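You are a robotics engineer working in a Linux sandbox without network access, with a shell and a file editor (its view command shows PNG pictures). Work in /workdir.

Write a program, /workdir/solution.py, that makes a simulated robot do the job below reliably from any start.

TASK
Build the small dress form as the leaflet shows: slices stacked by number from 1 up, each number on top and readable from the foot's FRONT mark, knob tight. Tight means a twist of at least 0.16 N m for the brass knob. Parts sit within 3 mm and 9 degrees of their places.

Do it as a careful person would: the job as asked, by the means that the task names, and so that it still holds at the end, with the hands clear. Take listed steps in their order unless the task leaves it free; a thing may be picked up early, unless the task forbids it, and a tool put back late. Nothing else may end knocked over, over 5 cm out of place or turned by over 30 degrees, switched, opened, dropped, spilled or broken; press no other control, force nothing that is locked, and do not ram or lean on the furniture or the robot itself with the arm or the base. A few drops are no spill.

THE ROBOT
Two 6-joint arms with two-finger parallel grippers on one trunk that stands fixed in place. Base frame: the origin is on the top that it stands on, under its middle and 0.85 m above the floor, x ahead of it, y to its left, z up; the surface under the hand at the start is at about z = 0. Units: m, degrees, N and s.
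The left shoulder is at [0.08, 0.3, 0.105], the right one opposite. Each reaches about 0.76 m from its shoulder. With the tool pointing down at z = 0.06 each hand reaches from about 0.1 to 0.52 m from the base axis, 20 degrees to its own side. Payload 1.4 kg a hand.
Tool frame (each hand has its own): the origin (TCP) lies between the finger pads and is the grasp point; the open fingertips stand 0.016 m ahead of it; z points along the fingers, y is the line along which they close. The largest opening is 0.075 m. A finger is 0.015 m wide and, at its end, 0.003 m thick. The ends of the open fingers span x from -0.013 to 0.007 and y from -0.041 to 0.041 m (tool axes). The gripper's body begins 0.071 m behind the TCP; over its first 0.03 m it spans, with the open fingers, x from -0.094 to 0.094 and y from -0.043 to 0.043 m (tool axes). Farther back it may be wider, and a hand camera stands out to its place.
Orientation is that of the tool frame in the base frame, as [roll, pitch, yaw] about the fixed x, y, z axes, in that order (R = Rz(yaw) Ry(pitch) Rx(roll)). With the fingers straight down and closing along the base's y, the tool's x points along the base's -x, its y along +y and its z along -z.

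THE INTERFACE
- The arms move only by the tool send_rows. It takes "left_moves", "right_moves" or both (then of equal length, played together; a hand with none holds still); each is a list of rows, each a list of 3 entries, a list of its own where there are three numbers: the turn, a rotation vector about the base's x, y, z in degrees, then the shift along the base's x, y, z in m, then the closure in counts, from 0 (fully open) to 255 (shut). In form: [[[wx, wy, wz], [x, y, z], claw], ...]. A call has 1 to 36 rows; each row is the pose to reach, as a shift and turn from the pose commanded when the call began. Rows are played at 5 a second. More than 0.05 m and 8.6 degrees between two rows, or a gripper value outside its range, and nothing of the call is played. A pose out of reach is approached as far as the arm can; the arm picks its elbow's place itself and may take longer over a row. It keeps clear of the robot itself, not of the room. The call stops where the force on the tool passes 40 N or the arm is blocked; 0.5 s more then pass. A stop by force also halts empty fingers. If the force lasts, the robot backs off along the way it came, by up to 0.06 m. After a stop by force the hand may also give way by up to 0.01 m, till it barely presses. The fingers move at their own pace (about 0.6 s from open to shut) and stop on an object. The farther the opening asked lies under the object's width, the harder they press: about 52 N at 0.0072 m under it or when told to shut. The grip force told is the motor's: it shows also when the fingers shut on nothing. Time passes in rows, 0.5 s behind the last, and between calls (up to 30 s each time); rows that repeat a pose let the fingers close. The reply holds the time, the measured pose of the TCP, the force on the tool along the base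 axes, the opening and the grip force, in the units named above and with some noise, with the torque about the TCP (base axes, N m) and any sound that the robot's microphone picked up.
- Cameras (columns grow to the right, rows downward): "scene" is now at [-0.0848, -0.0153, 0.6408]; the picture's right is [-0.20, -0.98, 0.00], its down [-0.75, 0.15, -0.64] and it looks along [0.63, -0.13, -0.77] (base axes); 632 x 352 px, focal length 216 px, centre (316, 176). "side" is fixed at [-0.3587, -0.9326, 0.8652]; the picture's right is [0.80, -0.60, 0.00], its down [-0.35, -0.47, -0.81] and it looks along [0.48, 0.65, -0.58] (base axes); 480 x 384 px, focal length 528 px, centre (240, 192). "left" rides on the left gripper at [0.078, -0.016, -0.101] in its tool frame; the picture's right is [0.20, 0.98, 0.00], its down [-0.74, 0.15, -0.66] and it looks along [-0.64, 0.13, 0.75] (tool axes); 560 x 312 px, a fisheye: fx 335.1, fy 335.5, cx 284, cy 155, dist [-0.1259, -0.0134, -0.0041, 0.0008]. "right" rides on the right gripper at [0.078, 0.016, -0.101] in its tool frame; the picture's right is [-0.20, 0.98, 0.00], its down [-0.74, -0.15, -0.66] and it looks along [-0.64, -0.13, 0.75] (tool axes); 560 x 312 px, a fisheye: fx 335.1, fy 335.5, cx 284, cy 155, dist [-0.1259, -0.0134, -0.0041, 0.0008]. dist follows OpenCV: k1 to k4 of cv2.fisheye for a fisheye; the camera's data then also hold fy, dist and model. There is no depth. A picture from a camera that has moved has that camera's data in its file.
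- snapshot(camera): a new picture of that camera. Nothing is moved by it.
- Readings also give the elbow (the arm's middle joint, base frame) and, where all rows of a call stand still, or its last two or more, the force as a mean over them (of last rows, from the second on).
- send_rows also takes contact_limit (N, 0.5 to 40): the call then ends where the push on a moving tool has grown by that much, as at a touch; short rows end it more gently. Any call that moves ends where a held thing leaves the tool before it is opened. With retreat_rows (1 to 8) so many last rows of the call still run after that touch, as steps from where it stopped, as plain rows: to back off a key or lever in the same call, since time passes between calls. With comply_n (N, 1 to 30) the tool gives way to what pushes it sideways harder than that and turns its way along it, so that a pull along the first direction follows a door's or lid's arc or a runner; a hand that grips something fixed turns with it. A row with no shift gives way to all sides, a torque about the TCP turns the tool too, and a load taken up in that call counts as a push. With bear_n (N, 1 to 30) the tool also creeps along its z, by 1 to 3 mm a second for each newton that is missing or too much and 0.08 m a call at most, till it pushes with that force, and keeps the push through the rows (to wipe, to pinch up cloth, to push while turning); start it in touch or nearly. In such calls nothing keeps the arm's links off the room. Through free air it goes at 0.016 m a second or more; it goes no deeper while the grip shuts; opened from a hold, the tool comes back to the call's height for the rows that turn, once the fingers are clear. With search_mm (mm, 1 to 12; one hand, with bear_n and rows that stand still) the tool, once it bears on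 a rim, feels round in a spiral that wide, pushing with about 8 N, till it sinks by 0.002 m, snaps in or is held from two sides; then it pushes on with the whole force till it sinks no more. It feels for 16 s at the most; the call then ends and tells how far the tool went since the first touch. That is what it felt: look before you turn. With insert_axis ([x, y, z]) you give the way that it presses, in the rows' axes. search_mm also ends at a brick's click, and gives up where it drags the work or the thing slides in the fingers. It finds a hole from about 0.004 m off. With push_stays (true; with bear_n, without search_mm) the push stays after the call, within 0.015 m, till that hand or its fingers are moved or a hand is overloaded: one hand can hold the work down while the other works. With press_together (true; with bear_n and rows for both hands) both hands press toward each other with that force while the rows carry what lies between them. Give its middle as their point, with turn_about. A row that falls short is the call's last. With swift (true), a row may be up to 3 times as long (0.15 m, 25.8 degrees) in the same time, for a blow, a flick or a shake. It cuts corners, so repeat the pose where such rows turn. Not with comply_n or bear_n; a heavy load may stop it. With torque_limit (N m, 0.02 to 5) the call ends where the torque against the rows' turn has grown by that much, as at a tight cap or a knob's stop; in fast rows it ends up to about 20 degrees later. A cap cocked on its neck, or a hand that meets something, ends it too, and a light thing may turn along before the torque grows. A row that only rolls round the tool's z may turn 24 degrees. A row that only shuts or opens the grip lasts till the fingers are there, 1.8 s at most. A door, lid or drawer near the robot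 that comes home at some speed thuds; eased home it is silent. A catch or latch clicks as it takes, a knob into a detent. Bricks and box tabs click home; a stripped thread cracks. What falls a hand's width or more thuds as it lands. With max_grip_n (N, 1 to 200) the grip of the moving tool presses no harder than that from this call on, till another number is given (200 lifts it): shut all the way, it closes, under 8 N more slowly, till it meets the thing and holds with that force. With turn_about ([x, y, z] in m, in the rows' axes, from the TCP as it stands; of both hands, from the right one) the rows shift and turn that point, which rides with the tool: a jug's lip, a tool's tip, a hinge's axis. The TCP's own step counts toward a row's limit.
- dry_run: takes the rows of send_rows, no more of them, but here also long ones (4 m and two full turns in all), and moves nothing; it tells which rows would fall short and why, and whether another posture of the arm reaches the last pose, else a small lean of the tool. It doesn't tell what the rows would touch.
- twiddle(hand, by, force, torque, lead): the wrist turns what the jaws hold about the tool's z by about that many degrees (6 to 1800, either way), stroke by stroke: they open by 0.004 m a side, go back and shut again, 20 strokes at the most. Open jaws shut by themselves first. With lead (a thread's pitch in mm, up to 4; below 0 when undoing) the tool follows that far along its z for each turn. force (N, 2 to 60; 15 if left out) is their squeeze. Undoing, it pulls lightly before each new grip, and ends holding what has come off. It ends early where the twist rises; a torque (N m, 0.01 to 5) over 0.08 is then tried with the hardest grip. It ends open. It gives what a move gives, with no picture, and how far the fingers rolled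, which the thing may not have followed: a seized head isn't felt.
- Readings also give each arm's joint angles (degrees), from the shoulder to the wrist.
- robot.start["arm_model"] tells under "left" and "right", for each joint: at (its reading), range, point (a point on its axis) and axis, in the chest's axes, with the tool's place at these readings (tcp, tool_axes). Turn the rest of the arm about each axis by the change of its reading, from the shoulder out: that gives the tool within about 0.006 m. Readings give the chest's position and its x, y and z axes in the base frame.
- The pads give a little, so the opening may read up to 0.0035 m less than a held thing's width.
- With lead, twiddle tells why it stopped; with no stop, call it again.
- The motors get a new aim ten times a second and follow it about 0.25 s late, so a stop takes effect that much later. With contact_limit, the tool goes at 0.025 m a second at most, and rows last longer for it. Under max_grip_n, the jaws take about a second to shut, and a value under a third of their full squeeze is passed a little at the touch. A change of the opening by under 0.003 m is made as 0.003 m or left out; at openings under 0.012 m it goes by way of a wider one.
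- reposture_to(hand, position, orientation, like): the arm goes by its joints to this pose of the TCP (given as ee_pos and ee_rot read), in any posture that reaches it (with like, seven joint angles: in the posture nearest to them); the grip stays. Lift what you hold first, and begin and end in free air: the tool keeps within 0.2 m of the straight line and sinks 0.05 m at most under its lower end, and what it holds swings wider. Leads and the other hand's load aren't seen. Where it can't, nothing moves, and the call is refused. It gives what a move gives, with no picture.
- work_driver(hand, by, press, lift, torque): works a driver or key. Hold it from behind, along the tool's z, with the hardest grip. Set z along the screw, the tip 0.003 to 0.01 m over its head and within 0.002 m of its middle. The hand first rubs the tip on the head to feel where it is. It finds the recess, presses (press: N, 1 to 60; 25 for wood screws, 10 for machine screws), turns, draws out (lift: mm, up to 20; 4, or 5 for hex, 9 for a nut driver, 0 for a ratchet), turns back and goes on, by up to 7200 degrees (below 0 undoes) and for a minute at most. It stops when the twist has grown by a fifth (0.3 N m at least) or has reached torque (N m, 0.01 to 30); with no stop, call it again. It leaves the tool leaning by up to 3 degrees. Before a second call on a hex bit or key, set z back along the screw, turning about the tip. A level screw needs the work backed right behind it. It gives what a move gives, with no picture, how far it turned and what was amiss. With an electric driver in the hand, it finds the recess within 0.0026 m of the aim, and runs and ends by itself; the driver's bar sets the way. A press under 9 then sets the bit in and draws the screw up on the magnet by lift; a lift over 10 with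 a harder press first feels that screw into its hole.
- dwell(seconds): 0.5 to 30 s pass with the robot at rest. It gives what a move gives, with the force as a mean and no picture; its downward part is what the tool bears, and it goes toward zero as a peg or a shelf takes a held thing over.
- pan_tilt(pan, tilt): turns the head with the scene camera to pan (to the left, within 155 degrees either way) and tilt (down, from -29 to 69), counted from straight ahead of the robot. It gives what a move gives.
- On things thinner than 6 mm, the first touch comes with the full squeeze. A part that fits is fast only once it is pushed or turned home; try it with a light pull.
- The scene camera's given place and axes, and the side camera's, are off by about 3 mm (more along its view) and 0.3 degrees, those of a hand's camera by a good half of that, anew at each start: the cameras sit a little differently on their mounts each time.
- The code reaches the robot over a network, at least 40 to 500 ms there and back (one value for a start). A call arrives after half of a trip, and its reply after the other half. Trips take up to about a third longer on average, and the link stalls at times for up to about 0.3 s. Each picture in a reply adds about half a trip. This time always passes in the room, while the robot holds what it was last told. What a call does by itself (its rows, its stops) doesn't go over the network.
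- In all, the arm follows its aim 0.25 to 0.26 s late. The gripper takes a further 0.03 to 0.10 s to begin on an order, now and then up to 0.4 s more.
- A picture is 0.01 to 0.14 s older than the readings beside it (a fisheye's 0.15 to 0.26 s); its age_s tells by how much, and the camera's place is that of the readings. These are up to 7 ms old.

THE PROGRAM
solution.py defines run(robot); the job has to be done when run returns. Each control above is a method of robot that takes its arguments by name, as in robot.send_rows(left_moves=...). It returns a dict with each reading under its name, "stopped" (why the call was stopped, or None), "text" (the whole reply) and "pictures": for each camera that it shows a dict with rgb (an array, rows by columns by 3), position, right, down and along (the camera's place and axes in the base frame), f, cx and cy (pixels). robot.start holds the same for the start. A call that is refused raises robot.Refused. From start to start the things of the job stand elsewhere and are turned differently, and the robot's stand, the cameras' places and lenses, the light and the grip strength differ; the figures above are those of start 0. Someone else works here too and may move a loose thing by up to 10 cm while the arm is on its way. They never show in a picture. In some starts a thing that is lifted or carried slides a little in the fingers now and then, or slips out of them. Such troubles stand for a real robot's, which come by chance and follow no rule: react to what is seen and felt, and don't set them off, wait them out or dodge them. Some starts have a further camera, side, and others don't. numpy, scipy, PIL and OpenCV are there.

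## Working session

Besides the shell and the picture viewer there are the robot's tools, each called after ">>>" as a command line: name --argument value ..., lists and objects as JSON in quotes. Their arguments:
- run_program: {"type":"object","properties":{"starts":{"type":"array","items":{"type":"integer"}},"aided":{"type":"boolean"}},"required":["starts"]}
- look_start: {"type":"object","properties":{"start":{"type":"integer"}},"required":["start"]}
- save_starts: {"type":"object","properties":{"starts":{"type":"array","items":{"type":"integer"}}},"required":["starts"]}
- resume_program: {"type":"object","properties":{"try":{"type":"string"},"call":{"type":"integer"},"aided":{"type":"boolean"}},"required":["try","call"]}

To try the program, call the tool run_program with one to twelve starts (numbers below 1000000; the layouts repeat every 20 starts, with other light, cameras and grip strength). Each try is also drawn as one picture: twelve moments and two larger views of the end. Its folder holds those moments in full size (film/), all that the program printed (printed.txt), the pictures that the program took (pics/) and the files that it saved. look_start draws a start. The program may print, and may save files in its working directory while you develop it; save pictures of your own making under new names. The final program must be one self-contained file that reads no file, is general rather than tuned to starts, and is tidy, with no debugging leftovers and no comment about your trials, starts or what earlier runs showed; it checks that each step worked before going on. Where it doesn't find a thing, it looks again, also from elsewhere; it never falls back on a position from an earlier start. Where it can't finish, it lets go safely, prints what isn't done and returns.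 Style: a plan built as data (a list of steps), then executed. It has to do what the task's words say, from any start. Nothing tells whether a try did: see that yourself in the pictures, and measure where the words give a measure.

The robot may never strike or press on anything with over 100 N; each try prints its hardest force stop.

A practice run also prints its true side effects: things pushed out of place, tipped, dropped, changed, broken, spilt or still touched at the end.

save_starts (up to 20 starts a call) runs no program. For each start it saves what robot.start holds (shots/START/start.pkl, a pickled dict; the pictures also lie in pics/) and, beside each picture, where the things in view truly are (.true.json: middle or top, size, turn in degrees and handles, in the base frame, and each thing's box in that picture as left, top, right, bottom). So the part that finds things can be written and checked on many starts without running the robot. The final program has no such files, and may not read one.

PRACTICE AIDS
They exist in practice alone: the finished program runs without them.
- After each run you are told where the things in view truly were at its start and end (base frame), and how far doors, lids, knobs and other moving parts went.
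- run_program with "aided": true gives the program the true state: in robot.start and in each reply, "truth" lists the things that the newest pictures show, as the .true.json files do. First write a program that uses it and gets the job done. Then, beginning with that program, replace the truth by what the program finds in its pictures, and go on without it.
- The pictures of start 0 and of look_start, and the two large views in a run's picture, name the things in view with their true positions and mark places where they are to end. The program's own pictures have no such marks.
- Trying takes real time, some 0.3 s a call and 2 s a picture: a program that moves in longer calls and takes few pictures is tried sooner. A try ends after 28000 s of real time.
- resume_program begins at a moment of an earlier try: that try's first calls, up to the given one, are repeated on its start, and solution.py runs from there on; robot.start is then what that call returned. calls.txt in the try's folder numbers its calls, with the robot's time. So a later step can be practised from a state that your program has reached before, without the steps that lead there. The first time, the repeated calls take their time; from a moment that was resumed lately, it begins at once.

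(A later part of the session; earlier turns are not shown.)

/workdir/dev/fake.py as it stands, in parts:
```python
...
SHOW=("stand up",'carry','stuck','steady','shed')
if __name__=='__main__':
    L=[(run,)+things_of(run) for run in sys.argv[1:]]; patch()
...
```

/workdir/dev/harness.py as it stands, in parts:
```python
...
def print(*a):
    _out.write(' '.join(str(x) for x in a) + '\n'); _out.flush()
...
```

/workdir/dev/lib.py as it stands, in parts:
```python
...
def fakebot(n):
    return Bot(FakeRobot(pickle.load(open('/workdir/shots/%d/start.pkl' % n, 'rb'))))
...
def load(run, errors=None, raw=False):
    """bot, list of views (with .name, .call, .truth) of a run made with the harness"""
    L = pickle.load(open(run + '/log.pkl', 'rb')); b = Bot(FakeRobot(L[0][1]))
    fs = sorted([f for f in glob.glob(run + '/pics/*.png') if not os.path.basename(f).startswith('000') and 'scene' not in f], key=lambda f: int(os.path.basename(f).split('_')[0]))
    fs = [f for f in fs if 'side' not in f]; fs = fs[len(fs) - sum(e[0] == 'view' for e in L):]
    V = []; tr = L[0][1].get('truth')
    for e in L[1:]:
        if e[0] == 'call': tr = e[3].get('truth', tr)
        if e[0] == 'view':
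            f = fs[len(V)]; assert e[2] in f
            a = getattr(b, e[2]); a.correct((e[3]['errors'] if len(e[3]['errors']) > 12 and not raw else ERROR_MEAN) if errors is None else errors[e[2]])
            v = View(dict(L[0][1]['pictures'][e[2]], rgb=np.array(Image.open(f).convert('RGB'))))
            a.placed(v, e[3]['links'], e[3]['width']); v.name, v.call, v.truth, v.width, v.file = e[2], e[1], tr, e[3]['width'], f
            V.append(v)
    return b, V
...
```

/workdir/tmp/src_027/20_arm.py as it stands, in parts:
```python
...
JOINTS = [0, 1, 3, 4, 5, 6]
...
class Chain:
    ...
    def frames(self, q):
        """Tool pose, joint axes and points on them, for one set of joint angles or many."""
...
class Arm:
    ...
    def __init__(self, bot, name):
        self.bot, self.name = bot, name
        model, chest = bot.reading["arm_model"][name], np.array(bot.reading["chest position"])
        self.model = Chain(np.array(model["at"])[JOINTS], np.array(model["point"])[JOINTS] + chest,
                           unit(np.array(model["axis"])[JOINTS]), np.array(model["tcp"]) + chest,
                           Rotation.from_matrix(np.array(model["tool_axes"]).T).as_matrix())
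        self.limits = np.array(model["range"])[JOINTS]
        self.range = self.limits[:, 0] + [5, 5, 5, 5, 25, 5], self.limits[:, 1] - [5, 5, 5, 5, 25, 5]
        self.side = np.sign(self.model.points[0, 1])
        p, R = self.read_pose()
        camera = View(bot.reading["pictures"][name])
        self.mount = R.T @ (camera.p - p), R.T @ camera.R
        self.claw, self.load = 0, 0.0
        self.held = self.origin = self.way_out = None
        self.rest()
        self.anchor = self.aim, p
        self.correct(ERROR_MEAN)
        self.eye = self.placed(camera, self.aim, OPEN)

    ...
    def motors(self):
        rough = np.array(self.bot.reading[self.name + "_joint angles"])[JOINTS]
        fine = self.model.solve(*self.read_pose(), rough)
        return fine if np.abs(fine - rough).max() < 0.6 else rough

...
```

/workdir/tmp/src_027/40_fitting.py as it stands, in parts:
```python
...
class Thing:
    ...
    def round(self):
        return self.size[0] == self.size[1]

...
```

>>> run_program --starts '[144,131,136,127,149,138,143,122,126,137,135,121]' --aided true

```text
start 144: the program ran to its end; ended at 937 s after 303 calls; force stops 0; side effects: none; picture: runs/027_start144/film.png
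truly, at the start (base frame, m): dress form foot middle [0.271, -0.032, 0.018], turned -89.0 degrees; square spine middle [0.39, -0.427, 0.142], turned -90.0 degrees; thick column middle [0.42, -0.213, 0.023], turned -15.0 degrees; oval hem plate middle [0.305, -0.347, 0.013], turned -90.0 degrees; plywood slice middle [0.294, 0.286, 0.014], turned -91.0 degrees; plywood slice middle [0.222, -0.414, 0.014], turned -90.0 degrees; plywood slice middle [0.379, 0.375, 0.014], turned -91.0 degrees; plywood slice middle [0.208, 0.186, 0.014], turned -91.0 degrees; plywood slice middle [0.222, -0.317, 0.014], turned -90.0 degrees; plywood slice middle [0.21, 0.275, 0.014], turned -91.0 degrees; plywood slice middle [0.296, 0.386, 0.014], turned -91.0 degrees; plywood slice middle [0.291, 0.182, 0.014], turned -91.0 degrees; plywood slice middle [0.222, -0.225, 0.014], turned -90.0 degrees; plywood slice middle [0.374, 0.184, 0.014], turned -91.0 degrees; plywood slice middle [0.305, -0.234, 0.014], turned -90.0 degrees; plywood slice middle [0.213, 0.373, 0.014], turned -91.0 degrees
truly, at the end (base frame, m): dress form foot middle [0.271, -0.032, 0.018], turned -89.0 degrees; square spine middle [0.271, -0.032, 0.142], turned 2.0 degrees; thick column middle [0.418, -0.211, 0.023], turned -15.0 degrees; oval hem plate middle [0.303, -0.345, 0.013], turned -90.0 degrees; plywood slice middle [0.294, 0.286, 0.014], turned -91.0 degrees; plywood slice middle [0.22, -0.413, 0.014], turned -90.0 degrees; plywood slice middle [0.379, 0.375, 0.014], turned -91.0 degrees; plywood slice middle [0.208, 0.186, 0.014], turned -91.0 degrees; plywood slice middle [0.22, -0.316, 0.014], turned -90.0 degrees; plywood slice middle [0.21, 0.275, 0.014], turned -91.0 degrees; plywood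 slice middle [0.296, 0.386, 0.014], turned -91.0 degrees; plywood slice middle [0.291, 0.182, 0.014], turned -91.0 degrees; plywood slice middle [0.22, -0.223, 0.014], turned -90.0 degrees; plywood slice middle [0.148, 0.034, 0.029], turned -88.0 degrees; plywood slice middle [0.303, -0.232, 0.014], turned -90.0 degrees; plywood slice middle [0.213, 0.373, 0.014], turned -91.0 degrees

start 131: the program ran to its end; ended at 795 s after 297 calls; force stops 0; side effects: df slice5 is still touched; picture: runs/027_start131/film.png
truly, at the start (base frame, m): dress form foot middle [0.272, -0.027, 0.018], turned -91.0 degrees; square spine middle [0.39, -0.427, 0.142], turned -90.0 degrees; thick column middle [0.418, -0.214, 0.023], turned 136.0 degrees; oval hem plate middle [0.305, -0.347, 0.013], turned -90.0 degrees; plywood slice middle [0.305, 0.289, 0.014], turned -90.0 degrees; plywood slice middle [0.222, -0.414, 0.014], turned -90.0 degrees; plywood slice middle [0.388, 0.38, 0.014], turned -90.0 degrees; plywood slice middle [0.222, 0.187, 0.014], turned -90.0 degrees; plywood slice middle [0.222, -0.317, 0.014], turned -90.0 degrees; plywood slice middle [0.222, 0.276, 0.014], turned -90.0 degrees; plywood slice middle [0.305, 0.389, 0.014], turned -90.0 degrees; plywood slice middle [0.305, 0.185, 0.014], turned -90.0 degrees; plywood slice middle [0.222, -0.225, 0.014], turned -90.0 degrees; plywood slice middle [0.388, 0.189, 0.014], turned -90.0 degrees; plywood slice middle [0.305, -0.234, 0.014], turned -90.0 degrees; plywood slice middle [0.222, 0.374, 0.014], turned -90.0 degrees
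truly, at the end (base frame, m): dress form foot middle [0.272, -0.027, 0.018], turned -91.0 degrees; square spine middle [0.272, -0.027, 0.142], turned 0.0 degrees; thick column middle [0.418, -0.214, 0.023], turned 136.0 degrees; oval hem plate middle [0.305, -0.347, 0.013], turned -90.0 degrees; plywood slice middle [0.305, 0.289, 0.014], turned -90.0 degrees; plywood slice middle [0.222, -0.414, 0.014], turned -90.0 degrees; plywood slice middle [0.388, 0.38, 0.014], turned -90.0 degrees; plywood slice middle [0.222, 0.187, 0.014], turned -90.0 degrees; plywood slice middle [0.189, -0.132, 0.109], turned -165.0 degrees; plywood slice middle [0.222, 0.276, 0.014], turned -90.0 degrees; plywood slice middle [0.305, 0.389, 0.014], turned -90.0 degrees; plywood slice middle [0.305, 0.185, 0.014], turned -90.0 degrees; plywood slice middle [0.222, -0.225, 0.014], turned -90.0 degrees; plywood slice middle [0.388, 0.189, 0.014], turned -90.0 degrees; plywood slice middle [0.305, -0.234, 0.014], turned -90.0 degrees; plywood slice middle [0.222, 0.374, 0.014], turned -90.0 degrees

start 136: the program ran to its end; ended at 2135 s after 667 calls; force stops 0; side effects: none; picture: runs/027_start136/film.png
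truly, at the start (base frame, m): dress form foot middle [0.276, -0.037, 0.018], turned -91.0 degrees; square spine middle [0.39, -0.427, 0.142], turned -90.0 degrees; thick column middle [0.346, -0.452, 0.023], turned 12.0 degrees; oval hem plate middle [0.305, -0.347, 0.013], turned -90.0 degrees; plywood slice middle [0.305, 0.289, 0.014], turned -90.0 degrees; plywood slice middle [0.222, -0.414, 0.014], turned -90.0 degrees; plywood slice middle [0.4, 0.38, 0.014], turned -10.0 degrees; plywood slice middle [0.222, 0.187, 0.014], turned -90.0 degrees; plywood slice middle [0.202, -0.325, 0.014], turned 0.0 degrees; plywood slice middle [0.222, 0.276, 0.014], turned -90.0 degrees; plywood slice middle [0.305, 0.389, 0.014], turned -90.0 degrees; plywood slice middle [0.305, 0.185, 0.014], turned -90.0 degrees; plywood slice middle [0.222, -0.225, 0.014], turned -90.0 degrees; plywood slice middle [0.388, 0.189, 0.014], turned -90.0 degrees; plywood slice middle [0.305, -0.234, 0.014], turned -90.0 degrees; plywood slice middle [0.212, 0.355, 0.014], turned 160.0 degrees
truly, at the end (base frame, m): dress form foot middle [0.276, -0.037, 0.018], turned -91.0 degrees; square spine middle [0.276, -0.037, 0.142], turned -1.0 degrees; thick column middle [0.381, -0.24, 0.023], turned -90.0 degrees; oval hem plate middle [0.305, -0.347, 0.013], turned -90.0 degrees; plywood slice middle [0.305, 0.288, 0.014], turned -90.0 degrees; plywood slice middle [0.222, -0.415, 0.014], turned -90.0 degrees; plywood slice middle [0.4, 0.38, 0.014], turned -10.0 degrees; plywood slice middle [0.199, -0.134, 0.006], turned -16.0 degrees; plywood slice middle [0.38, -0.139, 0.006], turned -90.0 degrees; plywood slice middle [0.222, 0.275, 0.014], turned -90.0 degrees; plywood slice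 middle [0.305, 0.388, 0.014], turned -90.0 degrees; plywood slice middle [0.305, 0.185, 0.014], turned -90.0 degrees; plywood slice middle [0.222, -0.225, 0.014], turned -90.0 degrees; plywood slice middle [0.388, 0.189, 0.014], turned -90.0 degrees; plywood slice middle [0.305, -0.234, 0.014], turned -90.0 degrees; plywood slice middle [0.198, -0.318, 0.014], turned 90.0 degrees

start 127: the program ran to its end; ended at 892 s after 357 calls; force stops 0; side effects: none; picture: runs/027_start127/film.png
truly, at the start (base frame, m): dress form foot middle [0.272, -0.024, 0.018], turned -88.0 degrees; square spine middle [0.39, -0.427, 0.142], turned -90.0 degrees; thick column middle [0.438, -0.447, 0.02], turned 25.0 degrees; oval hem plate middle [0.305, -0.347, 0.013], turned -90.0 degrees; plywood slice middle [0.305, 0.289, 0.014], turned -90.0 degrees; plywood slice middle [0.222, -0.414, 0.014], turned -90.0 degrees; plywood slice middle [0.388, 0.38, 0.014], turned -90.0 degrees; plywood slice middle [0.222, 0.187, 0.014], turned -90.0 degrees; plywood slice middle [0.222, -0.317, 0.014], turned -90.0 degrees; plywood slice middle [0.222, 0.276, 0.014], turned -90.0 degrees; plywood slice middle [0.305, 0.389, 0.014], turned -90.0 degrees; plywood slice middle [0.305, 0.185, 0.014], turned -90.0 degrees; plywood slice middle [0.222, -0.225, 0.014], turned -90.0 degrees; plywood slice middle [0.388, 0.189, 0.014], turned -90.0 degrees; plywood slice middle [0.305, -0.234, 0.014], turned -90.0 degrees; plywood slice middle [0.222, 0.374, 0.014], turned -90.0 degrees
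truly, at the end (base frame, m): dress form foot middle [0.272, -0.024, 0.018], turned -88.0 degrees; square spine middle [0.272, -0.024, 0.142], turned 2.0 degrees; thick column middle [0.541, -0.393, 0.016], turned -155.0 degrees; oval hem plate middle [0.305, -0.347, 0.013], turned -90.0 degrees; plywood slice middle [0.305, 0.288, 0.014], turned -90.0 degrees; plywood slice middle [0.222, -0.414, 0.014], turned -90.0 degrees; plywood slice middle [0.388, 0.38, 0.014], turned -90.0 degrees; plywood slice middle [0.222, 0.186, 0.014], turned -90.0 degrees; plywood slice middle [0.222, -0.317, 0.014], turned -90.0 degrees; plywood slice middle [0.15, 0.03, 0.029], turned -87.0 degrees; plywood slice middle [0.305, 0.388, 0.014], turned -90.0 degrees; plywood slice middle [0.305, 0.185, 0.014], turned -90.0 degrees; plywood slice middle [0.222, -0.225, 0.014], turned -90.0 degrees; plywood slice middle [0.388, 0.189, 0.014], turned -90.0 degrees; plywood slice middle [0.305, -0.234, 0.014], turned -90.0 degrees; plywood slice middle [0.222, 0.374, 0.014], turned -90.0 degrees

start 149: the program ran to its end; ended at 1424 s after 520 calls; force stops 0; side effects: none; picture: runs/027_start149/film.png
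truly, at the start (base frame, m): dress form foot middle [0.285, -0.02, 0.018], turned -90.0 degrees; square spine middle [0.399, -0.42, 0.142], turned -88.0 degrees; thick column middle [0.372, -0.204, 0.023], turned 45.0 degrees; oval hem plate middle [0.311, -0.343, 0.013], turned -88.0 degrees; plywood slice middle [0.305, 0.289, 0.014], turned -90.0 degrees; plywood slice middle [0.231, -0.413, 0.014], turned -88.0 degrees; plywood slice middle [0.388, 0.38, 0.014], turned -90.0 degrees; plywood slice middle [0.222, 0.187, 0.014], turned -90.0 degrees; plywood slice middle [0.228, -0.316, 0.014], turned -88.0 degrees; plywood slice middle [0.222, 0.276, 0.014], turned -90.0 degrees; plywood slice middle [0.305, 0.389, 0.014], turned -90.0 degrees; plywood slice middle [0.305, 0.185, 0.014], turned -90.0 degrees; plywood slice middle [0.225, -0.224, 0.014], turned -88.0 degrees; plywood slice middle [0.388, 0.189, 0.014], turned -90.0 degrees; plywood slice middle [0.308, -0.23, 0.014], turned -88.0 degrees; plywood slice middle [0.222, 0.374, 0.014], turned -90.0 degrees
truly, at the end (base frame, m): dress form foot middle [0.285, -0.02, 0.018], turned -90.0 degrees; square spine middle [0.285, -0.02, 0.142], turned 0.0 degrees; thick column middle [0.372, -0.204, 0.023], turned 45.0 degrees; oval hem plate middle [0.311, -0.343, 0.013], turned -88.0 degrees; plywood slice middle [0.305, 0.288, 0.014], turned -90.0 degrees; plywood slice middle [0.231, -0.413, 0.014], turned -88.0 degrees; plywood slice middle [0.388, 0.38, 0.014], turned -90.0 degrees; plywood slice middle [0.222, 0.187, 0.014], turned -90.0 degrees; plywood slice middle [0.228, -0.316, 0.014], turned -88.0 degrees; plywood slice middle [0.222, 0.276, 0.014], turned -90.0 degrees; plywood slice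 middle [0.382, -0.119, 0.006], turned -105.0 degrees; plywood slice middle [0.305, 0.185, 0.014], turned -90.0 degrees; plywood slice middle [0.225, -0.224, 0.014], turned -88.0 degrees; plywood slice middle [0.388, 0.189, 0.014], turned -90.0 degrees; plywood slice middle [0.308, -0.23, 0.014], turned -88.0 degrees; plywood slice middle [0.222, 0.374, 0.014], turned -90.0 degrees

start 138: the program ran to its end; ended at 783 s after 291 calls; force stops 0; side effects: none; picture: runs/027_start138/film.png
truly, at the start (base frame, m): dress form foot middle [0.285, -0.02, 0.018], turned -90.0 degrees; square spine middle [0.39, -0.427, 0.142], turned -90.0 degrees; thick column middle [0.439, -0.285, 0.02], turned 18.0 degrees; oval hem plate middle [0.305, -0.347, 0.013], turned -90.0 degrees; plywood slice middle [0.305, 0.289, 0.014], turned -90.0 degrees; plywood slice middle [0.222, -0.414, 0.014], turned -90.0 degrees; plywood slice middle [0.388, 0.38, 0.014], turned -90.0 degrees; plywood slice middle [0.222, 0.187, 0.014], turned -90.0 degrees; plywood slice middle [0.222, -0.317, 0.014], turned -90.0 degrees; plywood slice middle [0.222, 0.276, 0.014], turned -90.0 degrees; plywood slice middle [0.305, 0.389, 0.014], turned -90.0 degrees; plywood slice middle [0.305, 0.185, 0.014], turned -90.0 degrees; plywood slice middle [0.222, -0.225, 0.014], turned -90.0 degrees; plywood slice middle [0.401, 0.193, 0.014], turned -177.0 degrees; plywood slice middle [0.305, -0.234, 0.014], turned -90.0 degrees; plywood slice middle [0.222, 0.374, 0.014], turned -90.0 degrees
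truly, at the end (base frame, m): dress form foot middle [0.285, -0.02, 0.018], turned -90.0 degrees; square spine middle [0.285, -0.02, 0.142], turned 0.0 degrees; thick column middle [0.382, -0.141, 0.015], turned 89.0 degrees; oval hem plate middle [0.305, -0.347, 0.013], turned -90.0 degrees; plywood slice middle [0.305, 0.289, 0.014], turned -90.0 degrees; plywood slice middle [0.154, 0.037, 0.029], turned -89.0 degrees; plywood slice middle [0.388, 0.38, 0.014], turned -90.0 degrees; plywood slice middle [0.222, 0.187, 0.014], turned -90.0 degrees; plywood slice middle [0.222, -0.317, 0.014], turned -90.0 degrees; plywood slice middle [0.222, 0.276, 0.014], turned -90.0 degrees; plywood slice middle [0.305, 0.389, 0.014], turned -90.0 degrees; plywood slice middle [0.305, 0.185, 0.014], turned -90.0 degrees; plywood slice middle [0.222, -0.225, 0.014], turned -90.0 degrees; plywood slice middle [0.401, 0.193, 0.014], turned -177.0 degrees; plywood slice middle [0.305, -0.234, 0.014], turned -90.0 degrees; plywood slice middle [0.222, 0.374, 0.014], turned -90.0 degrees

start 143: the program ran to its end; ended at 816 s after 301 calls; force stops 0; side effects: none; picture: runs/027_start143/film.png
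truly, at the start (base frame, m): dress form foot middle [0.274, -0.038, 0.018], turned -92.0 degrees; square spine middle [0.39, -0.427, 0.142], turned -90.0 degrees; thick column middle [0.39, -0.222, 0.023], turned -90.0 degrees; oval hem plate middle [0.305, -0.347, 0.013], turned -90.0 degrees; plywood slice middle [0.305, 0.289, 0.014], turned -90.0 degrees; plywood slice middle [0.222, -0.414, 0.014], turned -90.0 degrees; plywood slice middle [0.388, 0.38, 0.014], turned -90.0 degrees; plywood slice middle [0.222, 0.187, 0.014], turned -90.0 degrees; plywood slice middle [0.222, -0.317, 0.014], turned -90.0 degrees; plywood slice middle [0.222, 0.276, 0.014], turned -90.0 degrees; plywood slice middle [0.305, 0.389, 0.014], turned -90.0 degrees; plywood slice middle [0.305, 0.185, 0.014], turned -90.0 degrees; plywood slice middle [0.227, -0.212, 0.014], turned 0.0 degrees; plywood slice middle [0.404, 0.172, 0.014], turned 64.0 degrees; plywood slice middle [0.305, -0.234, 0.014], turned -90.0 degrees; plywood slice middle [0.222, 0.374, 0.014], turned -90.0 degrees
truly, at the end (base frame, m): dress form foot middle [0.274, -0.038, 0.018], turned -92.0 degrees; square spine middle [0.274, -0.038, 0.142], turned -2.0 degrees; thick column middle [0.39, -0.222, 0.023], turned -90.0 degrees; oval hem plate middle [0.305, -0.347, 0.013], turned -90.0 degrees; plywood slice middle [0.305, 0.288, 0.014], turned -90.0 degrees; plywood slice middle [0.222, -0.415, 0.014], turned -90.0 degrees; plywood slice middle [0.388, 0.38, 0.014], turned -90.0 degrees; plywood slice middle [0.222, 0.186, 0.014], turned -90.0 degrees; plywood slice middle [0.222, -0.318, 0.014], turned -90.0 degrees; plywood slice middle [0.222, 0.275, 0.014], turned -90.0 degrees; plywood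 slice middle [0.305, 0.388, 0.014], turned -90.0 degrees; plywood slice middle [0.142, 0.038, 0.029], turned -89.0 degrees; plywood slice middle [0.227, -0.212, 0.014], turned 0.0 degrees; plywood slice middle [0.404, 0.172, 0.014], turned 64.0 degrees; plywood slice middle [0.305, -0.234, 0.014], turned -90.0 degrees; plywood slice middle [0.222, 0.374, 0.014], turned -90.0 degrees

start 122: the program ran to its end; ended at 834 s after 312 calls; force stops 0; side effects: none; picture: runs/027_start122/film.png
truly, at the start (base frame, m): dress form foot middle [0.285, -0.02, 0.018], turned -90.0 degrees; square spine middle [0.39, -0.427, 0.142], turned -90.0 degrees; thick column middle [0.403, -0.197, 0.023], turned 99.0 degrees; oval hem plate middle [0.305, -0.347, 0.013], turned -90.0 degrees; plywood slice middle [0.305, 0.289, 0.014], turned -90.0 degrees; plywood slice middle [0.222, -0.414, 0.014], turned -90.0 degrees; plywood slice middle [0.406, 0.382, 0.014], turned 73.0 degrees; plywood slice middle [0.222, 0.187, 0.014], turned -90.0 degrees; plywood slice middle [0.222, -0.317, 0.014], turned -90.0 degrees; plywood slice middle [0.222, 0.276, 0.014], turned -90.0 degrees; plywood slice middle [0.305, 0.389, 0.014], turned -90.0 degrees; plywood slice middle [0.305, 0.185, 0.014], turned -90.0 degrees; plywood slice middle [0.222, -0.225, 0.014], turned -90.0 degrees; plywood slice middle [0.388, 0.189, 0.014], turned -90.0 degrees; plywood slice middle [0.305, -0.234, 0.014], turned -90.0 degrees; plywood slice middle [0.222, 0.374, 0.014], turned -90.0 degrees
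truly, at the end (base frame, m): dress form foot middle [0.285, -0.02, 0.018], turned -90.0 degrees; square spine middle [0.285, -0.02, 0.142], turned 0.0 degrees; thick column middle [0.403, -0.197, 0.023], turned 99.0 degrees; oval hem plate middle [0.305, -0.347, 0.013], turned -90.0 degrees; plywood slice middle [0.305, 0.289, 0.014], turned -90.0 degrees; plywood slice middle [0.148, 0.04, 0.029], turned -89.0 degrees; plywood slice middle [0.406, 0.382, 0.014], turned 73.0 degrees; plywood slice middle [0.222, 0.187, 0.014], turned -90.0 degrees; plywood slice middle [0.223, -0.318, 0.014], turned -90.0 degrees; plywood slice middle [0.222, 0.276, 0.014], turned -90.0 degrees; plywood slice middle [0.305, 0.389, 0.014], turned -90.0 degrees; plywood slice middle [0.305, 0.185, 0.014], turned -90.0 degrees; plywood slice middle [0.223, -0.225, 0.014], turned -91.0 degrees; plywood slice middle [0.388, 0.189, 0.014], turned -90.0 degrees; plywood slice middle [0.306, -0.234, 0.014], turned -90.0 degrees; plywood slice middle [0.222, 0.374, 0.014], turned -90.0 degrees

start 126: the program ran to its end; ended at 781 s after 257 calls; force stops 0; side effects: none; picture: runs/027_start126/film.png
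truly, at the start (base frame, m): dress form foot middle [0.272, -0.023, 0.018], turned -91.0 degrees; square spine middle [0.39, -0.427, 0.142], turned -90.0 degrees; thick column middle [0.367, -0.229, 0.023], turned 131.0 degrees; oval hem plate middle [0.305, -0.347, 0.013], turned -90.0 degrees; plywood slice middle [0.305, 0.289, 0.014], turned -90.0 degrees; plywood slice middle [0.222, -0.414, 0.014], turned -90.0 degrees; plywood slice middle [0.4, 0.392, 0.014], turned -33.0 degrees; plywood slice middle [0.222, 0.187, 0.014], turned -90.0 degrees; plywood slice middle [0.222, -0.317, 0.014], turned -90.0 degrees; plywood slice middle [0.222, 0.276, 0.014], turned -90.0 degrees; plywood slice middle [0.305, 0.389, 0.014], turned -90.0 degrees; plywood slice middle [0.305, 0.185, 0.014], turned -90.0 degrees; plywood slice middle [0.222, -0.225, 0.014], turned -90.0 degrees; plywood slice middle [0.401, 0.171, 0.014], turned -31.0 degrees; plywood slice middle [0.305, -0.234, 0.014], turned -90.0 degrees; plywood slice middle [0.222, 0.374, 0.014], turned -90.0 degrees
truly, at the end (base frame, m): dress form foot middle [0.272, -0.023, 0.018], turned -91.0 degrees; square spine middle [0.272, -0.024, 0.142], turned 0.0 degrees; thick column middle [0.367, -0.229, 0.023], turned 131.0 degrees; oval hem plate middle [0.305, -0.347, 0.013], turned -90.0 degrees; plywood slice middle [0.305, 0.289, 0.014], turned -90.0 degrees; plywood slice middle [0.222, -0.415, 0.014], turned -90.0 degrees; plywood slice middle [0.4, 0.392, 0.014], turned -33.0 degrees; plywood slice middle [0.222, 0.187, 0.014], turned -90.0 degrees; plywood slice middle [0.222, -0.318, 0.014], turned -90.0 degrees; plywood slice middle [0.222, 0.276, 0.014], turned -90.0 degrees; plywood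 slice middle [0.305, 0.389, 0.014], turned -90.0 degrees; plywood slice middle [0.305, 0.185, 0.014], turned -90.0 degrees; plywood slice middle [0.222, -0.225, 0.014], turned -90.0 degrees; plywood slice middle [0.14, 0.034, 0.029], turned -88.0 degrees; plywood slice middle [0.305, -0.234, 0.014], turned -90.0 degrees; plywood slice middle [0.222, 0.374, 0.014], turned -90.0 degrees

start 137: the program ran to its end; ended at 852 s after 371 calls; force stops 1, the hardest at 68 N; side effects: df slice3 on the floor; picture: runs/027_start137/film.png
truly, at the start (base frame, m): dress form foot middle [0.279, -0.033, 0.018], turned -86.0 degrees; square spine middle [0.39, -0.427, 0.142], turned -90.0 degrees; thick column middle [0.415, -0.195, 0.023], turned -151.0 degrees; oval hem plate middle [0.305, -0.347, 0.013], turned -90.0 degrees; plywood slice middle [0.305, 0.289, 0.014], turned -90.0 degrees; plywood slice middle [0.222, -0.414, 0.014], turned -90.0 degrees; plywood slice middle [0.388, 0.38, 0.014], turned -90.0 degrees; plywood slice middle [0.222, 0.187, 0.014], turned -90.0 degrees; plywood slice middle [0.222, -0.317, 0.014], turned -90.0 degrees; plywood slice middle [0.222, 0.276, 0.014], turned -90.0 degrees; plywood slice middle [0.305, 0.389, 0.014], turned -90.0 degrees; plywood slice middle [0.305, 0.185, 0.014], turned -90.0 degrees; plywood slice middle [0.222, -0.225, 0.014], turned -90.0 degrees; plywood slice middle [0.388, 0.189, 0.014], turned -90.0 degrees; plywood slice middle [0.305, -0.234, 0.014], turned -90.0 degrees; plywood slice middle [0.222, 0.374, 0.014], turned -90.0 degrees
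truly, at the end (base frame, m): dress form foot middle [0.279, -0.033, 0.018], turned -86.0 degrees; square spine middle [0.279, -0.033, 0.142], turned 4.0 degrees; thick column middle [0.416, -0.196, 0.023], turned -151.0 degrees; oval hem plate middle [0.305, -0.347, 0.013], turned -90.0 degrees; plywood slice middle [0.305, 0.289, 0.014], turned -90.0 degrees; plywood slice middle [0.222, -0.415, 0.014], turned -90.0 degrees; plywood slice middle [-0.241, -0.027, -0.844], turned -113.0 degrees; plywood slice middle [0.222, 0.187, 0.014], turned -90.0 degrees; plywood slice middle [0.222, -0.318, 0.014], turned -90.0 degrees; plywood slice middle [0.222, 0.276, 0.014], turned -90.0 degrees; plywood slice middle [0.305, 0.389, 0.014], turned -90.0 degrees; plywood slice middle [0.305, 0.185, 0.014], turned -90.0 degrees; plywood slice middle [0.223, -0.225, 0.014], turned -90.0 degrees; plywood slice middle [0.388, 0.189, 0.014], turned -90.0 degrees; plywood slice middle [0.305, -0.234, 0.014], turned -90.0 degrees; plywood slice middle [0.222, 0.374, 0.014], turned -90.0 degrees

start 135: the program ran to its end; ended at 2112 s after 728 calls; force stops 0; side effects: none; picture: runs/027_start135/film.png
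truly, at the start (base frame, m): dress form foot middle [0.271, -0.03, 0.018], turned -84.0 degrees; square spine middle [0.39, -0.427, 0.142], turned -90.0 degrees; thick column middle [0.404, -0.211, 0.023], turned -123.0 degrees; oval hem plate middle [0.305, -0.347, 0.013], turned -90.0 degrees; plywood slice middle [0.305, 0.289, 0.014], turned -90.0 degrees; plywood slice middle [0.222, -0.414, 0.014], turned -90.0 degrees; plywood slice middle [0.388, 0.38, 0.014], turned -90.0 degrees; plywood slice middle [0.222, 0.187, 0.014], turned -90.0 degrees; plywood slice middle [0.222, -0.317, 0.014], turned -90.0 degrees; plywood slice middle [0.222, 0.276, 0.014], turned -90.0 degrees; plywood slice middle [0.305, 0.389, 0.014], turned -90.0 degrees; plywood slice middle [0.305, 0.185, 0.014], turned -90.0 degrees; plywood slice middle [0.222, -0.225, 0.014], turned -90.0 degrees; plywood slice middle [0.388, 0.189, 0.014], turned -90.0 degrees; plywood slice middle [0.305, -0.234, 0.014], turned -90.0 degrees; plywood slice middle [0.222, 0.374, 0.014], turned -90.0 degrees
truly, at the end (base frame, m): dress form foot middle [0.271, -0.03, 0.018], turned -84.0 degrees; square spine middle [0.271, -0.03, 0.142], turned 6.0 degrees; thick column middle [0.206, -0.144, 0.015], turned 136.0 degrees; oval hem plate middle [0.305, -0.347, 0.013], turned -90.0 degrees; plywood slice middle [0.305, 0.288, 0.014], turned -90.0 degrees; plywood slice middle [0.222, -0.415, 0.014], turned -90.0 degrees; plywood slice middle [0.388, 0.38, 0.014], turned -90.0 degrees; plywood slice middle [0.222, 0.187, 0.014], turned -90.0 degrees; plywood slice middle [0.222, -0.318, 0.014], turned -90.0 degrees; plywood slice middle [0.222, 0.276, 0.014], turned -90.0 degrees; plywood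 slice middle [0.305, 0.388, 0.014], turned -90.0 degrees; plywood slice middle [0.305, 0.185, 0.014], turned -90.0 degrees; plywood slice middle [0.222, -0.225, 0.014], turned -90.0 degrees; plywood slice middle [0.388, 0.189, 0.014], turned -90.0 degrees; plywood slice middle [0.305, -0.234, 0.014], turned -90.0 degrees; plywood slice middle [0.382, -0.119, 0.006], turned -90.0 degrees

start 121: the program ran to its end; ended at 913 s after 296 calls; force stops 0; side effects: none; picture: runs/027_start121/film.png
truly, at the start (base frame, m): dress form foot middle [0.27, -0.027, 0.018], turned -83.0 degrees; square spine middle [0.39, -0.427, 0.142], turned -90.0 degrees; thick column middle [0.39, -0.222, 0.023], turned -90.0 degrees; oval hem plate middle [0.305, -0.347, 0.013], turned -90.0 degrees; plywood slice middle [0.305, 0.289, 0.014], turned -90.0 degrees; plywood slice middle [0.222, -0.414, 0.014], turned -90.0 degrees; plywood slice middle [0.388, 0.38, 0.014], turned -90.0 degrees; plywood slice middle [0.222, 0.187, 0.014], turned -90.0 degrees; plywood slice middle [0.222, -0.317, 0.014], turned -90.0 degrees; plywood slice middle [0.205, 0.268, 0.014], turned -13.0 degrees; plywood slice middle [0.305, 0.389, 0.014], turned -90.0 degrees; plywood slice middle [0.305, 0.185, 0.014], turned -90.0 degrees; plywood slice middle [0.222, -0.225, 0.014], turned -90.0 degrees; plywood slice middle [0.388, 0.189, 0.014], turned -90.0 degrees; plywood slice middle [0.305, -0.234, 0.014], turned -90.0 degrees; plywood slice middle [0.222, 0.374, 0.014], turned -90.0 degrees
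truly, at the end (base frame, m): dress form foot middle [0.27, -0.027, 0.018], turned -83.0 degrees; square spine middle [0.27, -0.027, 0.142], turned 7.0 degrees; thick column middle [0.39, -0.222, 0.023], turned -90.0 degrees; oval hem plate middle [0.305, -0.347, 0.013], turned -90.0 degrees; plywood slice middle [0.305, 0.288, 0.014], turned -90.0 degrees; plywood slice middle [0.222, -0.415, 0.014], turned -90.0 degrees; plywood slice middle [0.388, 0.38, 0.014], turned -90.0 degrees; plywood slice middle [0.15, 0.036, 0.029], turned -88.0 degrees; plywood slice middle [0.222, -0.318, 0.014], turned -90.0 degrees; plywood slice middle [0.378, -0.121, 0.006], turned 58.0 degrees; plywood slice middle [0.305, 0.388, 0.014], turned -90.0 degrees; plywood slice middle [0.305, 0.185, 0.014], turned -90.0 degrees; plywood slice middle [0.222, -0.225, 0.014], turned -90.0 degrees; plywood slice middle [0.388, 0.189, 0.014], turned -90.0 degrees; plywood slice middle [0.305, -0.234, 0.014], turned -90.0 degrees; plywood slice middle [0.222, 0.374, 0.014], turned -90.0 degrees
```

```bash
cd /workdir; for s in 144 131 136 127 149 138 143 122 126 137 135 121; do echo "=== $s"; grep -E "TROUBLE|GAVE|DONE|^hard|Error|!! |planted|stand up|searched" runs/027_start$s/out.txt | cut -c1-150 | head -14; done
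```

```text
=== 144
#146 planted 0.98 [-0.88  1.87  1.46]
hard [(np.float64(-0.00458020295841253), 'neck')]
   !! note 238 right hand out of reach, approached as far as the arm can : row 26 (row 26: the arm would meet the robot's body; short by 0.004 m and 4
TROUBLE #238 the right arm was stopped
   !! note 241 right hand out of reach, approached as far as the arm can : row 1 (row 1: the arm would meet the robot's body; short by 0.013 m and 5.0
TROUBLE in recover #241 the right arm was stopped
   !! note 264 right hand out of reach, approached as far as the arm can : row 15 (row 15: the arm would meet the robot's body; short by 0.007 m and 8
TROUBLE #264 the right arm was stopped
   !! note 287 right hand out of reach, approached as far as the arm can : row 1 (row 1: the arm would meet the robot's body; short by 0.009 m and 1.0
TROUBLE #287 the right arm was stopped
   !! note 291 right hand out of reach, approached as far as the arm can : row 2 (row 2: the arm would meet the robot's body; short by 0.015 m and 5.0
TROUBLE in recover #291 the right arm was stopped
   !! note 293 right hand out of reach, approached as far as the arm can : row 1 (row 1: the arm would meet the robot's body; short by 0.005 m and 4.0
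TROUBLE in recover #293 the right arm was stopped
=== 131
#150 planted 0.91 [-0.13  0.09  1.48]
hard [(np.float64(-0.0031438836759893167), 'neck')]
TROUBLE #181 the fingers did not get around the neck
TROUBLE #196 the fingers did not get around the neck
TROUBLE #210 the fingers did not get around the neck
GAVE UP
   !! note 245 right hand out of reach, approached as far as the arm can : row 1 (row 1: the arm would meet the robot's body; short by 0.01 m and 1.0 
TROUBLE #245 the right arm was stopped
   !! note 268 right hand out of reach, approached as far as the arm can : row 18 (row 18: the arm would meet the robot's body; short by 0.009 m and 1
TROUBLE #268 the right arm was stopped
   !! note 290 right hand out of reach, approached as far as the arm can : row 31 (row 31: the arm would meet the robot's body; short by 0.004 m and 1
TROUBLE #290 the right arm was stopped
   !! note 293 right hand out of reach, approached as far as the arm can : row 1 (row 1: the arm would meet the robot's body; short by 0.022 m and 6.0
TROUBLE in recover #293 the right arm was stopped
=== 136
#150 planted 0.95 [-0.93  0.33 -3.25]
hard [(np.float64(-0.011952412768662182), 'slice 5'), (np.float64(-0.0036489124856042654), 'slice 12'), (np.float64(-0.0019013745705263193), 'neck')]
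#496 searched column [384.57  92.63  17.83] tilt 90
#497 stand up column 0.0044419341080534185 88.0
#526 searched column [195.96 157.11  24.88] tilt 1
#612 searched knob [384.3   91.79  16.55] tilt 90
#613 stand up knob 0.004472449443151734 88.0
#642 searched knob [204.47 159.63  23.47] tilt 0
DONE 2133.7
=== 127
#142 planted 0.95 [-0.87  2.   -2.52]
hard [(np.float64(-0.008786435789736835), 'column')]
#158 stand up column 0.004232751870520628 62.0
TROUBLE #195 the fingers missed the knob
TROUBLE #245 the fingers did not get around the column
TROUBLE #262 the fingers missed the column
GAVE UP
   !! note 300 right hand out of reach, approached as far as the arm can : row 2 (row 2: the arm would meet the robot's body; short by 0.013 m and 0.0
TROUBLE #300 the right arm was stopped
   !! note 326 right hand out of reach, approached as far as the arm can : row 1 (row 1: the arm would meet the robot's body; short by 0.006 m and 1.0
TROUBLE #326 the right arm was stopped
   !! note 347 right hand out of reach, approached as far as the arm can : row 25 (row 25: the arm would meet the robot's body; short by 0.014 m and 3
TROUBLE #347 the right arm was stopped
GAVE UP
=== 149
#155 planted 0.88 [ 0.21 -1.07 -3.12]
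hard []
#404 searched neck [ 168.81 -145.09    8.65] tilt 2
#486 searched knob [396.47 154.82   7.55] tilt 97
#487 stand up knob -0.004694869087317917 88.0
#503 searched knob [388.71  93.64  15.61] tilt 90
#504 stand up knob 0.0044475361164413516 88.0
   !! stop 513 stopped in row 5 (left hand): the held thing left the tool; the commanded pose is now the measured one
   !! note 513 stopped in row 5 (left hand) : the held thing left the tool; the commanded pose is now the measured one
TROUBLE #513 the left arm was stopped
GAVE UP
DONE 1423.9
=== 138
#146 planted 1.00 [-0.18  0.03  0.21]
hard [(np.float64(0.005773736624170512), 'column')]
   !! note 237 right hand out of reach, approached as far as the arm can : row 1 (row 1: the arm would meet the robot's body; short by 0.007 m and 1.0
TROUBLE #237 the right arm was stopped
   !! note 259 right hand out of reach, approached as far as the arm can : row 29 (row 29: the arm would meet the robot's body; short by 0.005 m and 3
TROUBLE #259 the right arm was stopped
   !! note 280 right hand out of reach, approached as far as the arm can : row 3 (row 3: the arm would meet the robot's body; short by 0.011 m and 0.0
TROUBLE #280 the right arm was stopped
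GAVE UP
=== 143
#143 planted 0.95 [-1.13 -1.96  2.36]
hard [(np.float64(0.006286121763597616), 'cap')]
   !! note 236 right hand out of reach, approached as far as the arm can : row 20 (row 20: the arm would meet the robot's body; short by 0.008 m and 1
TROUBLE #236 the right arm was stopped
   !! note 239 right hand out of reach, approached as far as the arm can : row 1 (row 1: the arm would meet the robot's body; short by 0.004 m and 4.0
TROUBLE in recover #239 the right arm was stopped
   !! note 241 right hand out of reach, approached as far as the arm can : row 1 (row 1: the arm would meet the robot's body; short by 0.017 m and 5.0
TROUBLE in recover #241 the right arm was stopped
   !! note 261 right hand out of reach, approached as far as the arm can : row 30 (row 30: the arm would meet the robot's body; short by 0.009 m and 2
TROUBLE #261 the right arm was stopped
   !! note 264 right hand out of reach, approached as far as the arm can : row 2 (row 2: the arm would meet the robot's body; short by 0.005 m and 3.0
TROUBLE in recover #264 the right arm was stopped
   !! note 266 right hand out of reach, approached as far as the arm can : row 1 (row 1: the arm would meet the robot's body; short by 0.007 m and 6.0
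TROUBLE in recover #266 the right arm was stopped
=== 122
#146 planted 1.00 [0.58 2.26 2.39]
hard [(np.float64(0.00156023576352682), 'cap')]
   !! stop 159 stopped in row 7 (right hand): the held thing left the tool; the commanded pose is now the measured one
   !! note 159 stopped in row 7 (right hand) : the held thing left the tool; the commanded pose is now the measured one
TROUBLE #159 the right arm was stopped
TROUBLE #266 no free path for the right arm
TROUBLE #283 no free path for the right arm
TROUBLE #301 no free path for the right arm
GAVE UP
=== 126
#143 planted 0.98 [ 0.95 -0.55  1.58]
hard []
   !! note 195 right hand out of reach, approached as far as the arm can : row 31 (row 31: the arm would meet the robot's body; short by 0.004 m and 2
TROUBLE #195 the right arm was stopped
   !! note 198 right hand out of reach, approached as far as the arm can : row 1 (row 1: the arm would meet the robot's body; short by 0.017 m and 7.0
TROUBLE in recover #198 the right arm was stopped
   !! note 221 right hand out of reach, approached as far as the arm can : row 18 (row 18: the arm would meet the robot's body; short by 0.015 m and 3
TROUBLE #221 the right arm was stopped
   !! note 224 right hand out of reach, approached as far as the arm can : row 1 (row 1: the arm would meet the robot's body; short by 0.014 m and 6.0
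TROUBLE in recover #224 the right arm was stopped
TROUBLE in recover #225 no free path for the right arm
   !! note 246 right hand out of reach, approached as far as the arm can : row 28 (row 28: the arm would meet the robot's body; short by 0.007 m and 6
TROUBLE #246 the right arm was stopped
GAVE UP
=== 137
#161 planted 0.90 [-0.22 -0.45  0.75]
hard []
   !! note 215 right hand out of reach, approached as far as the arm can : row 27 (row 27: the arm would meet the robot's body; short by 0.01 m and 6.
TROUBLE #215 the right arm was stopped
   !! note 218 right hand out of reach, approached as far as the arm can : row 1 (row 1: the arm would meet the robot's body; short by 0.005 m and 3.0
TROUBLE in recover #218 the right arm was stopped
   !! note 220 right hand out of reach, approached as far as the arm can : row 1 (row 1: the arm would meet the robot's body; short by 0.008 m and 5.0
TROUBLE in recover #220 the right arm was stopped
   !! note 222 right hand out of reach, approached as far as the arm can : row 2 (row 2: the arm would meet the robot's body; short by 0.002 m and 4.0
TROUBLE in recover #222 the right arm was stopped
   !! note 224 right hand out of reach, approached as far as the arm can : row 1 (row 1: the arm would meet the robot's body; short by 0.003 m and 5.0
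   !! note 224 heard : thud
TROUBLE #224 the right arm was stopped
   !! note 227 right hand out of reach, approached as far as the arm can : row 1 (row 1: the arm would meet the robot's body; short by 0.013 m and 8.0
=== 135
#151 planted 0.98 [-0.02 -0.3   1.63]
hard []
#388 searched column [ 189.91 -140.66   16.04] tilt 91
#388 stand up column 0.004953301628343642 -75.0
#415 searched column [ 206.36 -154.61   15.9 ] tilt 0
#488 searched knob [482.97 187.15  17.11] tilt 90
#489 stand up knob 0.0006098709703826937 -75.0
#505 searched knob [371.72  86.24  13.35] tilt 0
#542 searched knob [148.93  32.84  16.13] tilt 90
#543 stand up knob 0.0044757624300010195 88.0
#571 searched knob [368.96  91.71  14.21] tilt 86
#572 stand up knob 0.005475836494802185 62.0
#599 searched knob [313.32  74.99   9.46] tilt 0
#636 searched knob [152.14  30.2    8.99] tilt 0
=== 121
#142 planted 1.00 [0.08 0.6  1.14]
hard [(np.float64(-0.007296315648387904), 'slice 6')]
   !! note 238 right hand out of reach, approached as far as the arm can : row 3 (row 3: the arm would meet the robot's body; short by 0.006 m and 0.0
TROUBLE #238 the right arm was stopped
   !! note 263 right hand out of reach, approached as far as the arm can : row 1 (row 1: the arm would meet the robot's body; short by 0.005 m and 0.0
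TROUBLE #263 the right arm was stopped
   !! note 285 right hand out of reach, approached as far as the arm can : row 21 (row 21: the arm would meet the robot's body; short by 0.001 m and 4
TROUBLE #285 the right arm was stopped
GAVE UP
```

```bash
cd /workdir; sed -n '/STEP topple/,$p' runs/027_start126/out.txt | grep -v "lower\|trim" | cut -c1-190 | head -60
```

```text
STEP topple ('slice 10', -63.0) 361.7
#146 carry knob right merit 8.0 heading 69 lean 0 roll -0 to yaw 0
#149 relook knob 0.85 [ 397.88 -372.91   31.88] -11.2 by [ 0.33  0.06 -0.74]
#153 at knob [ 0.96 -0.44  0.83]
#154 grip knob 0.0287 [-0.03  0.83  0.83]
#161 put knob [ 0.41  0.51 -0.28]
#166 relook knob 0.78 [149.51  32.2   23.05] -0.0 by [-0.9   1.69 -0.45]
#166 carry slice 10 left merit 7.4 heading -32 lean 15 roll 0 to yaw -89
#169 relook slice 10 0.91 [409.77 172.82  20.27] -31.9 by [ 1.51 -0.76 -0.62]
#174 at slice 10 [ 0.47 -0.4  -0.54]
#175 grip slice 10 0.0525 [0.33 2.1  6.87]
#182 put slice 10 [-1.17  1.04 -0.58]
#187 relook slice 10 0.91 [148.07  35.04  33.24] -89.2 by [-0.28  1.8  -1.81]
#192 at slice 10 [0.02 0.11 0.24]
#193 grip slice 10 0.0528 [-2.1  -0.81  6.85]
#194 shed [ 0.18 -0.13  0.07] 195.0 0.03277482785984922 0.004539286530379591
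   !! note 195 right hand out of reach, approached as far as the arm can : row 31 (row 31: the arm would meet the robot's body; short by 0.004 m and 2.0 degrees)
TROUBLE #195 the right arm was stopped
== checkpoint 196
   !! note 198 right hand out of reach, approached as far as the arm can : row 1 (row 1: the arm would meet the robot's body; short by 0.017 m and 7.0 degrees)
TROUBLE in recover #198 the right arm was stopped
#207 put slice 10 [-0.67  1.2  -0.38]
STEP topple ('slice 10', -63.0) 598.9
#212 relook slice 10 0.83 [147.89  36.72  32.98] -89.4 by [ 0.49  0.48 -0.26]
#217 at slice 10 [-1.3  -0.73 -1.38]
#218 grip slice 10 0.0528 [-3.86 -3.33  6.22]
#219 shed [ 0.18 -0.13  0.07] 195.0 0.03277482785984922 0.004539286530379591
   !! note 221 right hand out of reach, approached as far as the arm can : row 18 (row 18: the arm would meet the robot's body; short by 0.015 m and 3.0 degrees)
TROUBLE #221 the right arm was stopped
== checkpoint 222
   !! note 224 right hand out of reach, approached as far as the arm can : row 1 (row 1: the arm would meet the robot's body; short by 0.014 m and 6.0 degrees)
TROUBLE in recover #224 the right arm was stopped
#225 stuck [115.54 -20.86 152.31  62.49 145.13 -77.89] [ 68.09 -19.47 146.14  -2.05  68.22 -13.74] [0.02 0.01]
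TROUBLE in recover #225 no free path for the right arm
#234 put slice 10 [-0.32  0.92  0.27]
STEP topple ('slice 10', -63.0) 702.0
#239 relook slice 10 0.92 [147.55  36.89  32.52] -88.9 by [-0.02 -0.76 -0.47]
#243 at slice 10 [-0.03 -0.4   0.55]
#244 grip slice 10 0.0528 [-2.12 -1.65  7.13]
#245 shed [ 0.18 -0.13  0.07] 195.0 0.03277482785984922 0.004539286530379591
   !! note 246 right hand out of reach, approached as far as the arm can : row 28 (row 28: the arm would meet the robot's body; short by 0.007 m and 6.0 degrees)
TROUBLE #246 the right arm was stopped
== checkpoint 247
#255 put slice 10 [0.29 0.73 0.24]
GAVE UP
```

```bash
cd /workdir; cat > dev/y2.py <<'EOF'
from lib import *
def bodyhits(pattern):
  out=[]
  for run in sorted(glob.glob(pattern)):
    if not os.path.exists(run+'/log.pkl'): continue
    L=pickle.load(open(run+'/log.pkl','rb'))
    if 'arm_model' not in L[0][1]: continue
    for e in L[1:]:
        if e[0]=='call':
            for k,v in e[3].items():
                if 'out of reach' in k and 'body' in str(v): out.append((run,e[1],k.split()[0],np.array(e[3][k.split()[0]+'_joint angles'])[JOINTS],str(v)))
  return out
if __name__=='__main__':
  b=fakebot(0); H=bodyhits('runs/02[0-7]*'); print(len(H))
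  for run,c,n,q,v in H[::2]:
    a=getattr(b,n); p,R,ax,pts=a.model.frames(q)
    print(run[5:],c,n,q.round(),'tcp',(p*1e3).round(),'z',R[:,2],'w',(pts[4]*1e3).round(),'e',(pts[2]*1e3).round(),v[v.index('short'):][:32])
EOF
python dev/y2.py | cut -c1-220
```

```text
40
027_start121 238 right [113. -13. 154.  50. 154. -75.] tcp [ 165. -115.  106.] z [ 0.86  0.27 -0.43] w [ -12. -128.  130.] e [  75. -336.  363.] short by 0.006 m and 0.0 degrees
027_start121 285 right [101. -25. 153.  52. 143. -69.] tcp [ 192. -149.  101.] z [ 0.79  0.15 -0.6 ] w [  27. -125.  167.] e [  77. -390.  344.] short by 0.001 m and 4.0 degrees
027_start126 198 right [111. -22. 153.  60. 149. -80.] tcp [ 173. -135.  116.] z [ 0.84  0.22 -0.5 ] w [  -1. -143.  154.] e [  89. -375.  349.] short by 0.017 m and 7.0 degrees
027_start126 224 right [116. -21. 152.  63. 145. -78.] tcp [ 158. -131.  109.] z [ 0.8   0.23 -0.55] w [ -14. -146.  155.] e [  92. -366.  352.] short by 0.014 m and 6.0 degrees
027_start127 300 right [115. -15. 151.  58. 152. -69.] tcp [ 158. -119.  115.] z [ 0.84  0.27 -0.46] w [ -20. -133.  143.] e [  80. -343.  361.] short by 0.013 m and 0.0 degrees
027_start127 347 right [110. -19. 151.  57. 147. -68.] tcp [ 170. -130.  110.] z [ 0.82  0.21 -0.53] w [  -4. -127.  156.] e [  82. -360.  355.] short by 0.014 m and 3.0 degrees
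027_start131 268 right [114. -21. 153.  56. 152. -75.] tcp [ 162. -121.  120.] z [ 0.83  0.3  -0.47] w [ -13. -139.  154.] e [  91. -368.  352.] short by 0.009 m and 1.0 degrees
027_start131 293 right [112. -20. 153.  56. 150. -75.] tcp [ 167. -125.  114.] z [ 0.83  0.26 -0.49] w [  -7. -135.  151.] e [  86. -364.  354.] short by 0.022 m and 6.0 degrees
027_start131 297 right [111. -20. 153.  55. 151. -75.] tcp [ 172. -128.  113.] z [ 0.84  0.24 -0.48] w [  -4. -134.  149.] e [  84. -364.  354.] short by 0.015 m and 4.0 degrees
027_start137 218 right [ 89. -19. 155.  58. 151. -70.] tcp [ 228. -202.  109.] z [ 0.87 -0.14 -0.46] w [  64. -134.  137.] e [  58. -366.  355.] short by 0.005 m and 3.0 degrees
027_start137 222 right [ 87. -22. 156.  58. 149. -70.] tcp [ 229. -210.  107.] z [ 0.85 -0.15 -0.5 ] w [  69. -137.  143.] e [  56. -378.  351.] short by 0.002 m and 4.0 degrees
027_start137 227 right [ 87. -22. 155.  58. 151. -69.] tcp [ 231. -204.  113.] z [ 0.87 -0.14 -0.48] w [  69. -133.  147.] e [  56. -378.  351.] short by 0.013 m and 8.0 degrees
027_start138 237 right [114. -15. 151.  58. 152. -69.] tcp [ 163. -121.  119.] z [ 0.86  0.25 -0.45] w [ -15. -130.  146.] e [  80. -345.  360.] short by 0.007 m and 1.0 degrees
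027_start138 280 right [114. -14. 154.  50. 153. -70.] tcp [ 163. -119.  105.] z [ 0.85  0.29 -0.44] w [ -14. -131.  133.] e [  78. -342.  361.] short by 0.011 m and 0.0 degrees
027_start143 239 right [113. -20. 152.  59. 149. -75.] tcp [ 164. -127.  115.] z [ 0.82  0.25 -0.51] w [ -10. -138.  155.] e [  88. -365.  353.] short by 0.004 m and 4.0 degrees
027_start143 261 right [109. -22. 153.  58. 149. -78.] tcp [ 177. -136.  115.] z [ 0.83  0.21 -0.51] w [   3. -138.  156.] e [  86. -376.  349.] short by 0.009 m and 2.0 degrees
027_start143 266 right [104. -25. 153.  58. 144. -77.] tcp [ 187. -151.  104.] z [ 0.8   0.14 -0.59] w [  19. -135.  163.] e [  82. -389.  344.] short by 0.007 m and 6.0 degrees
027_start144 238 right [102. -28. 152.  55. 141. -68.] tcp [ 187. -151.  105.] z [ 0.76  0.17 -0.63] w [  24. -130.  179.] e [  82. -403.  338.] short by 0.004 m and 4.0 degrees
027_start144 264 right [117. -27. 152.  56. 145. -67.] tcp [ 151. -125.  115.] z [ 0.74  0.36 -0.57] w [ -18. -145.  174.] e [ 104. -389.  341.] short by 0.007 m and 8.0 degrees
027_start144 291 right [108. -21. 154.  55. 153. -78.] tcp [ 183. -135.  118.] z [ 0.87  0.21 -0.46] w [   7. -135.  149.] e [  83. -371.  352.] short by 0.015 m and 5.0 degrees
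```

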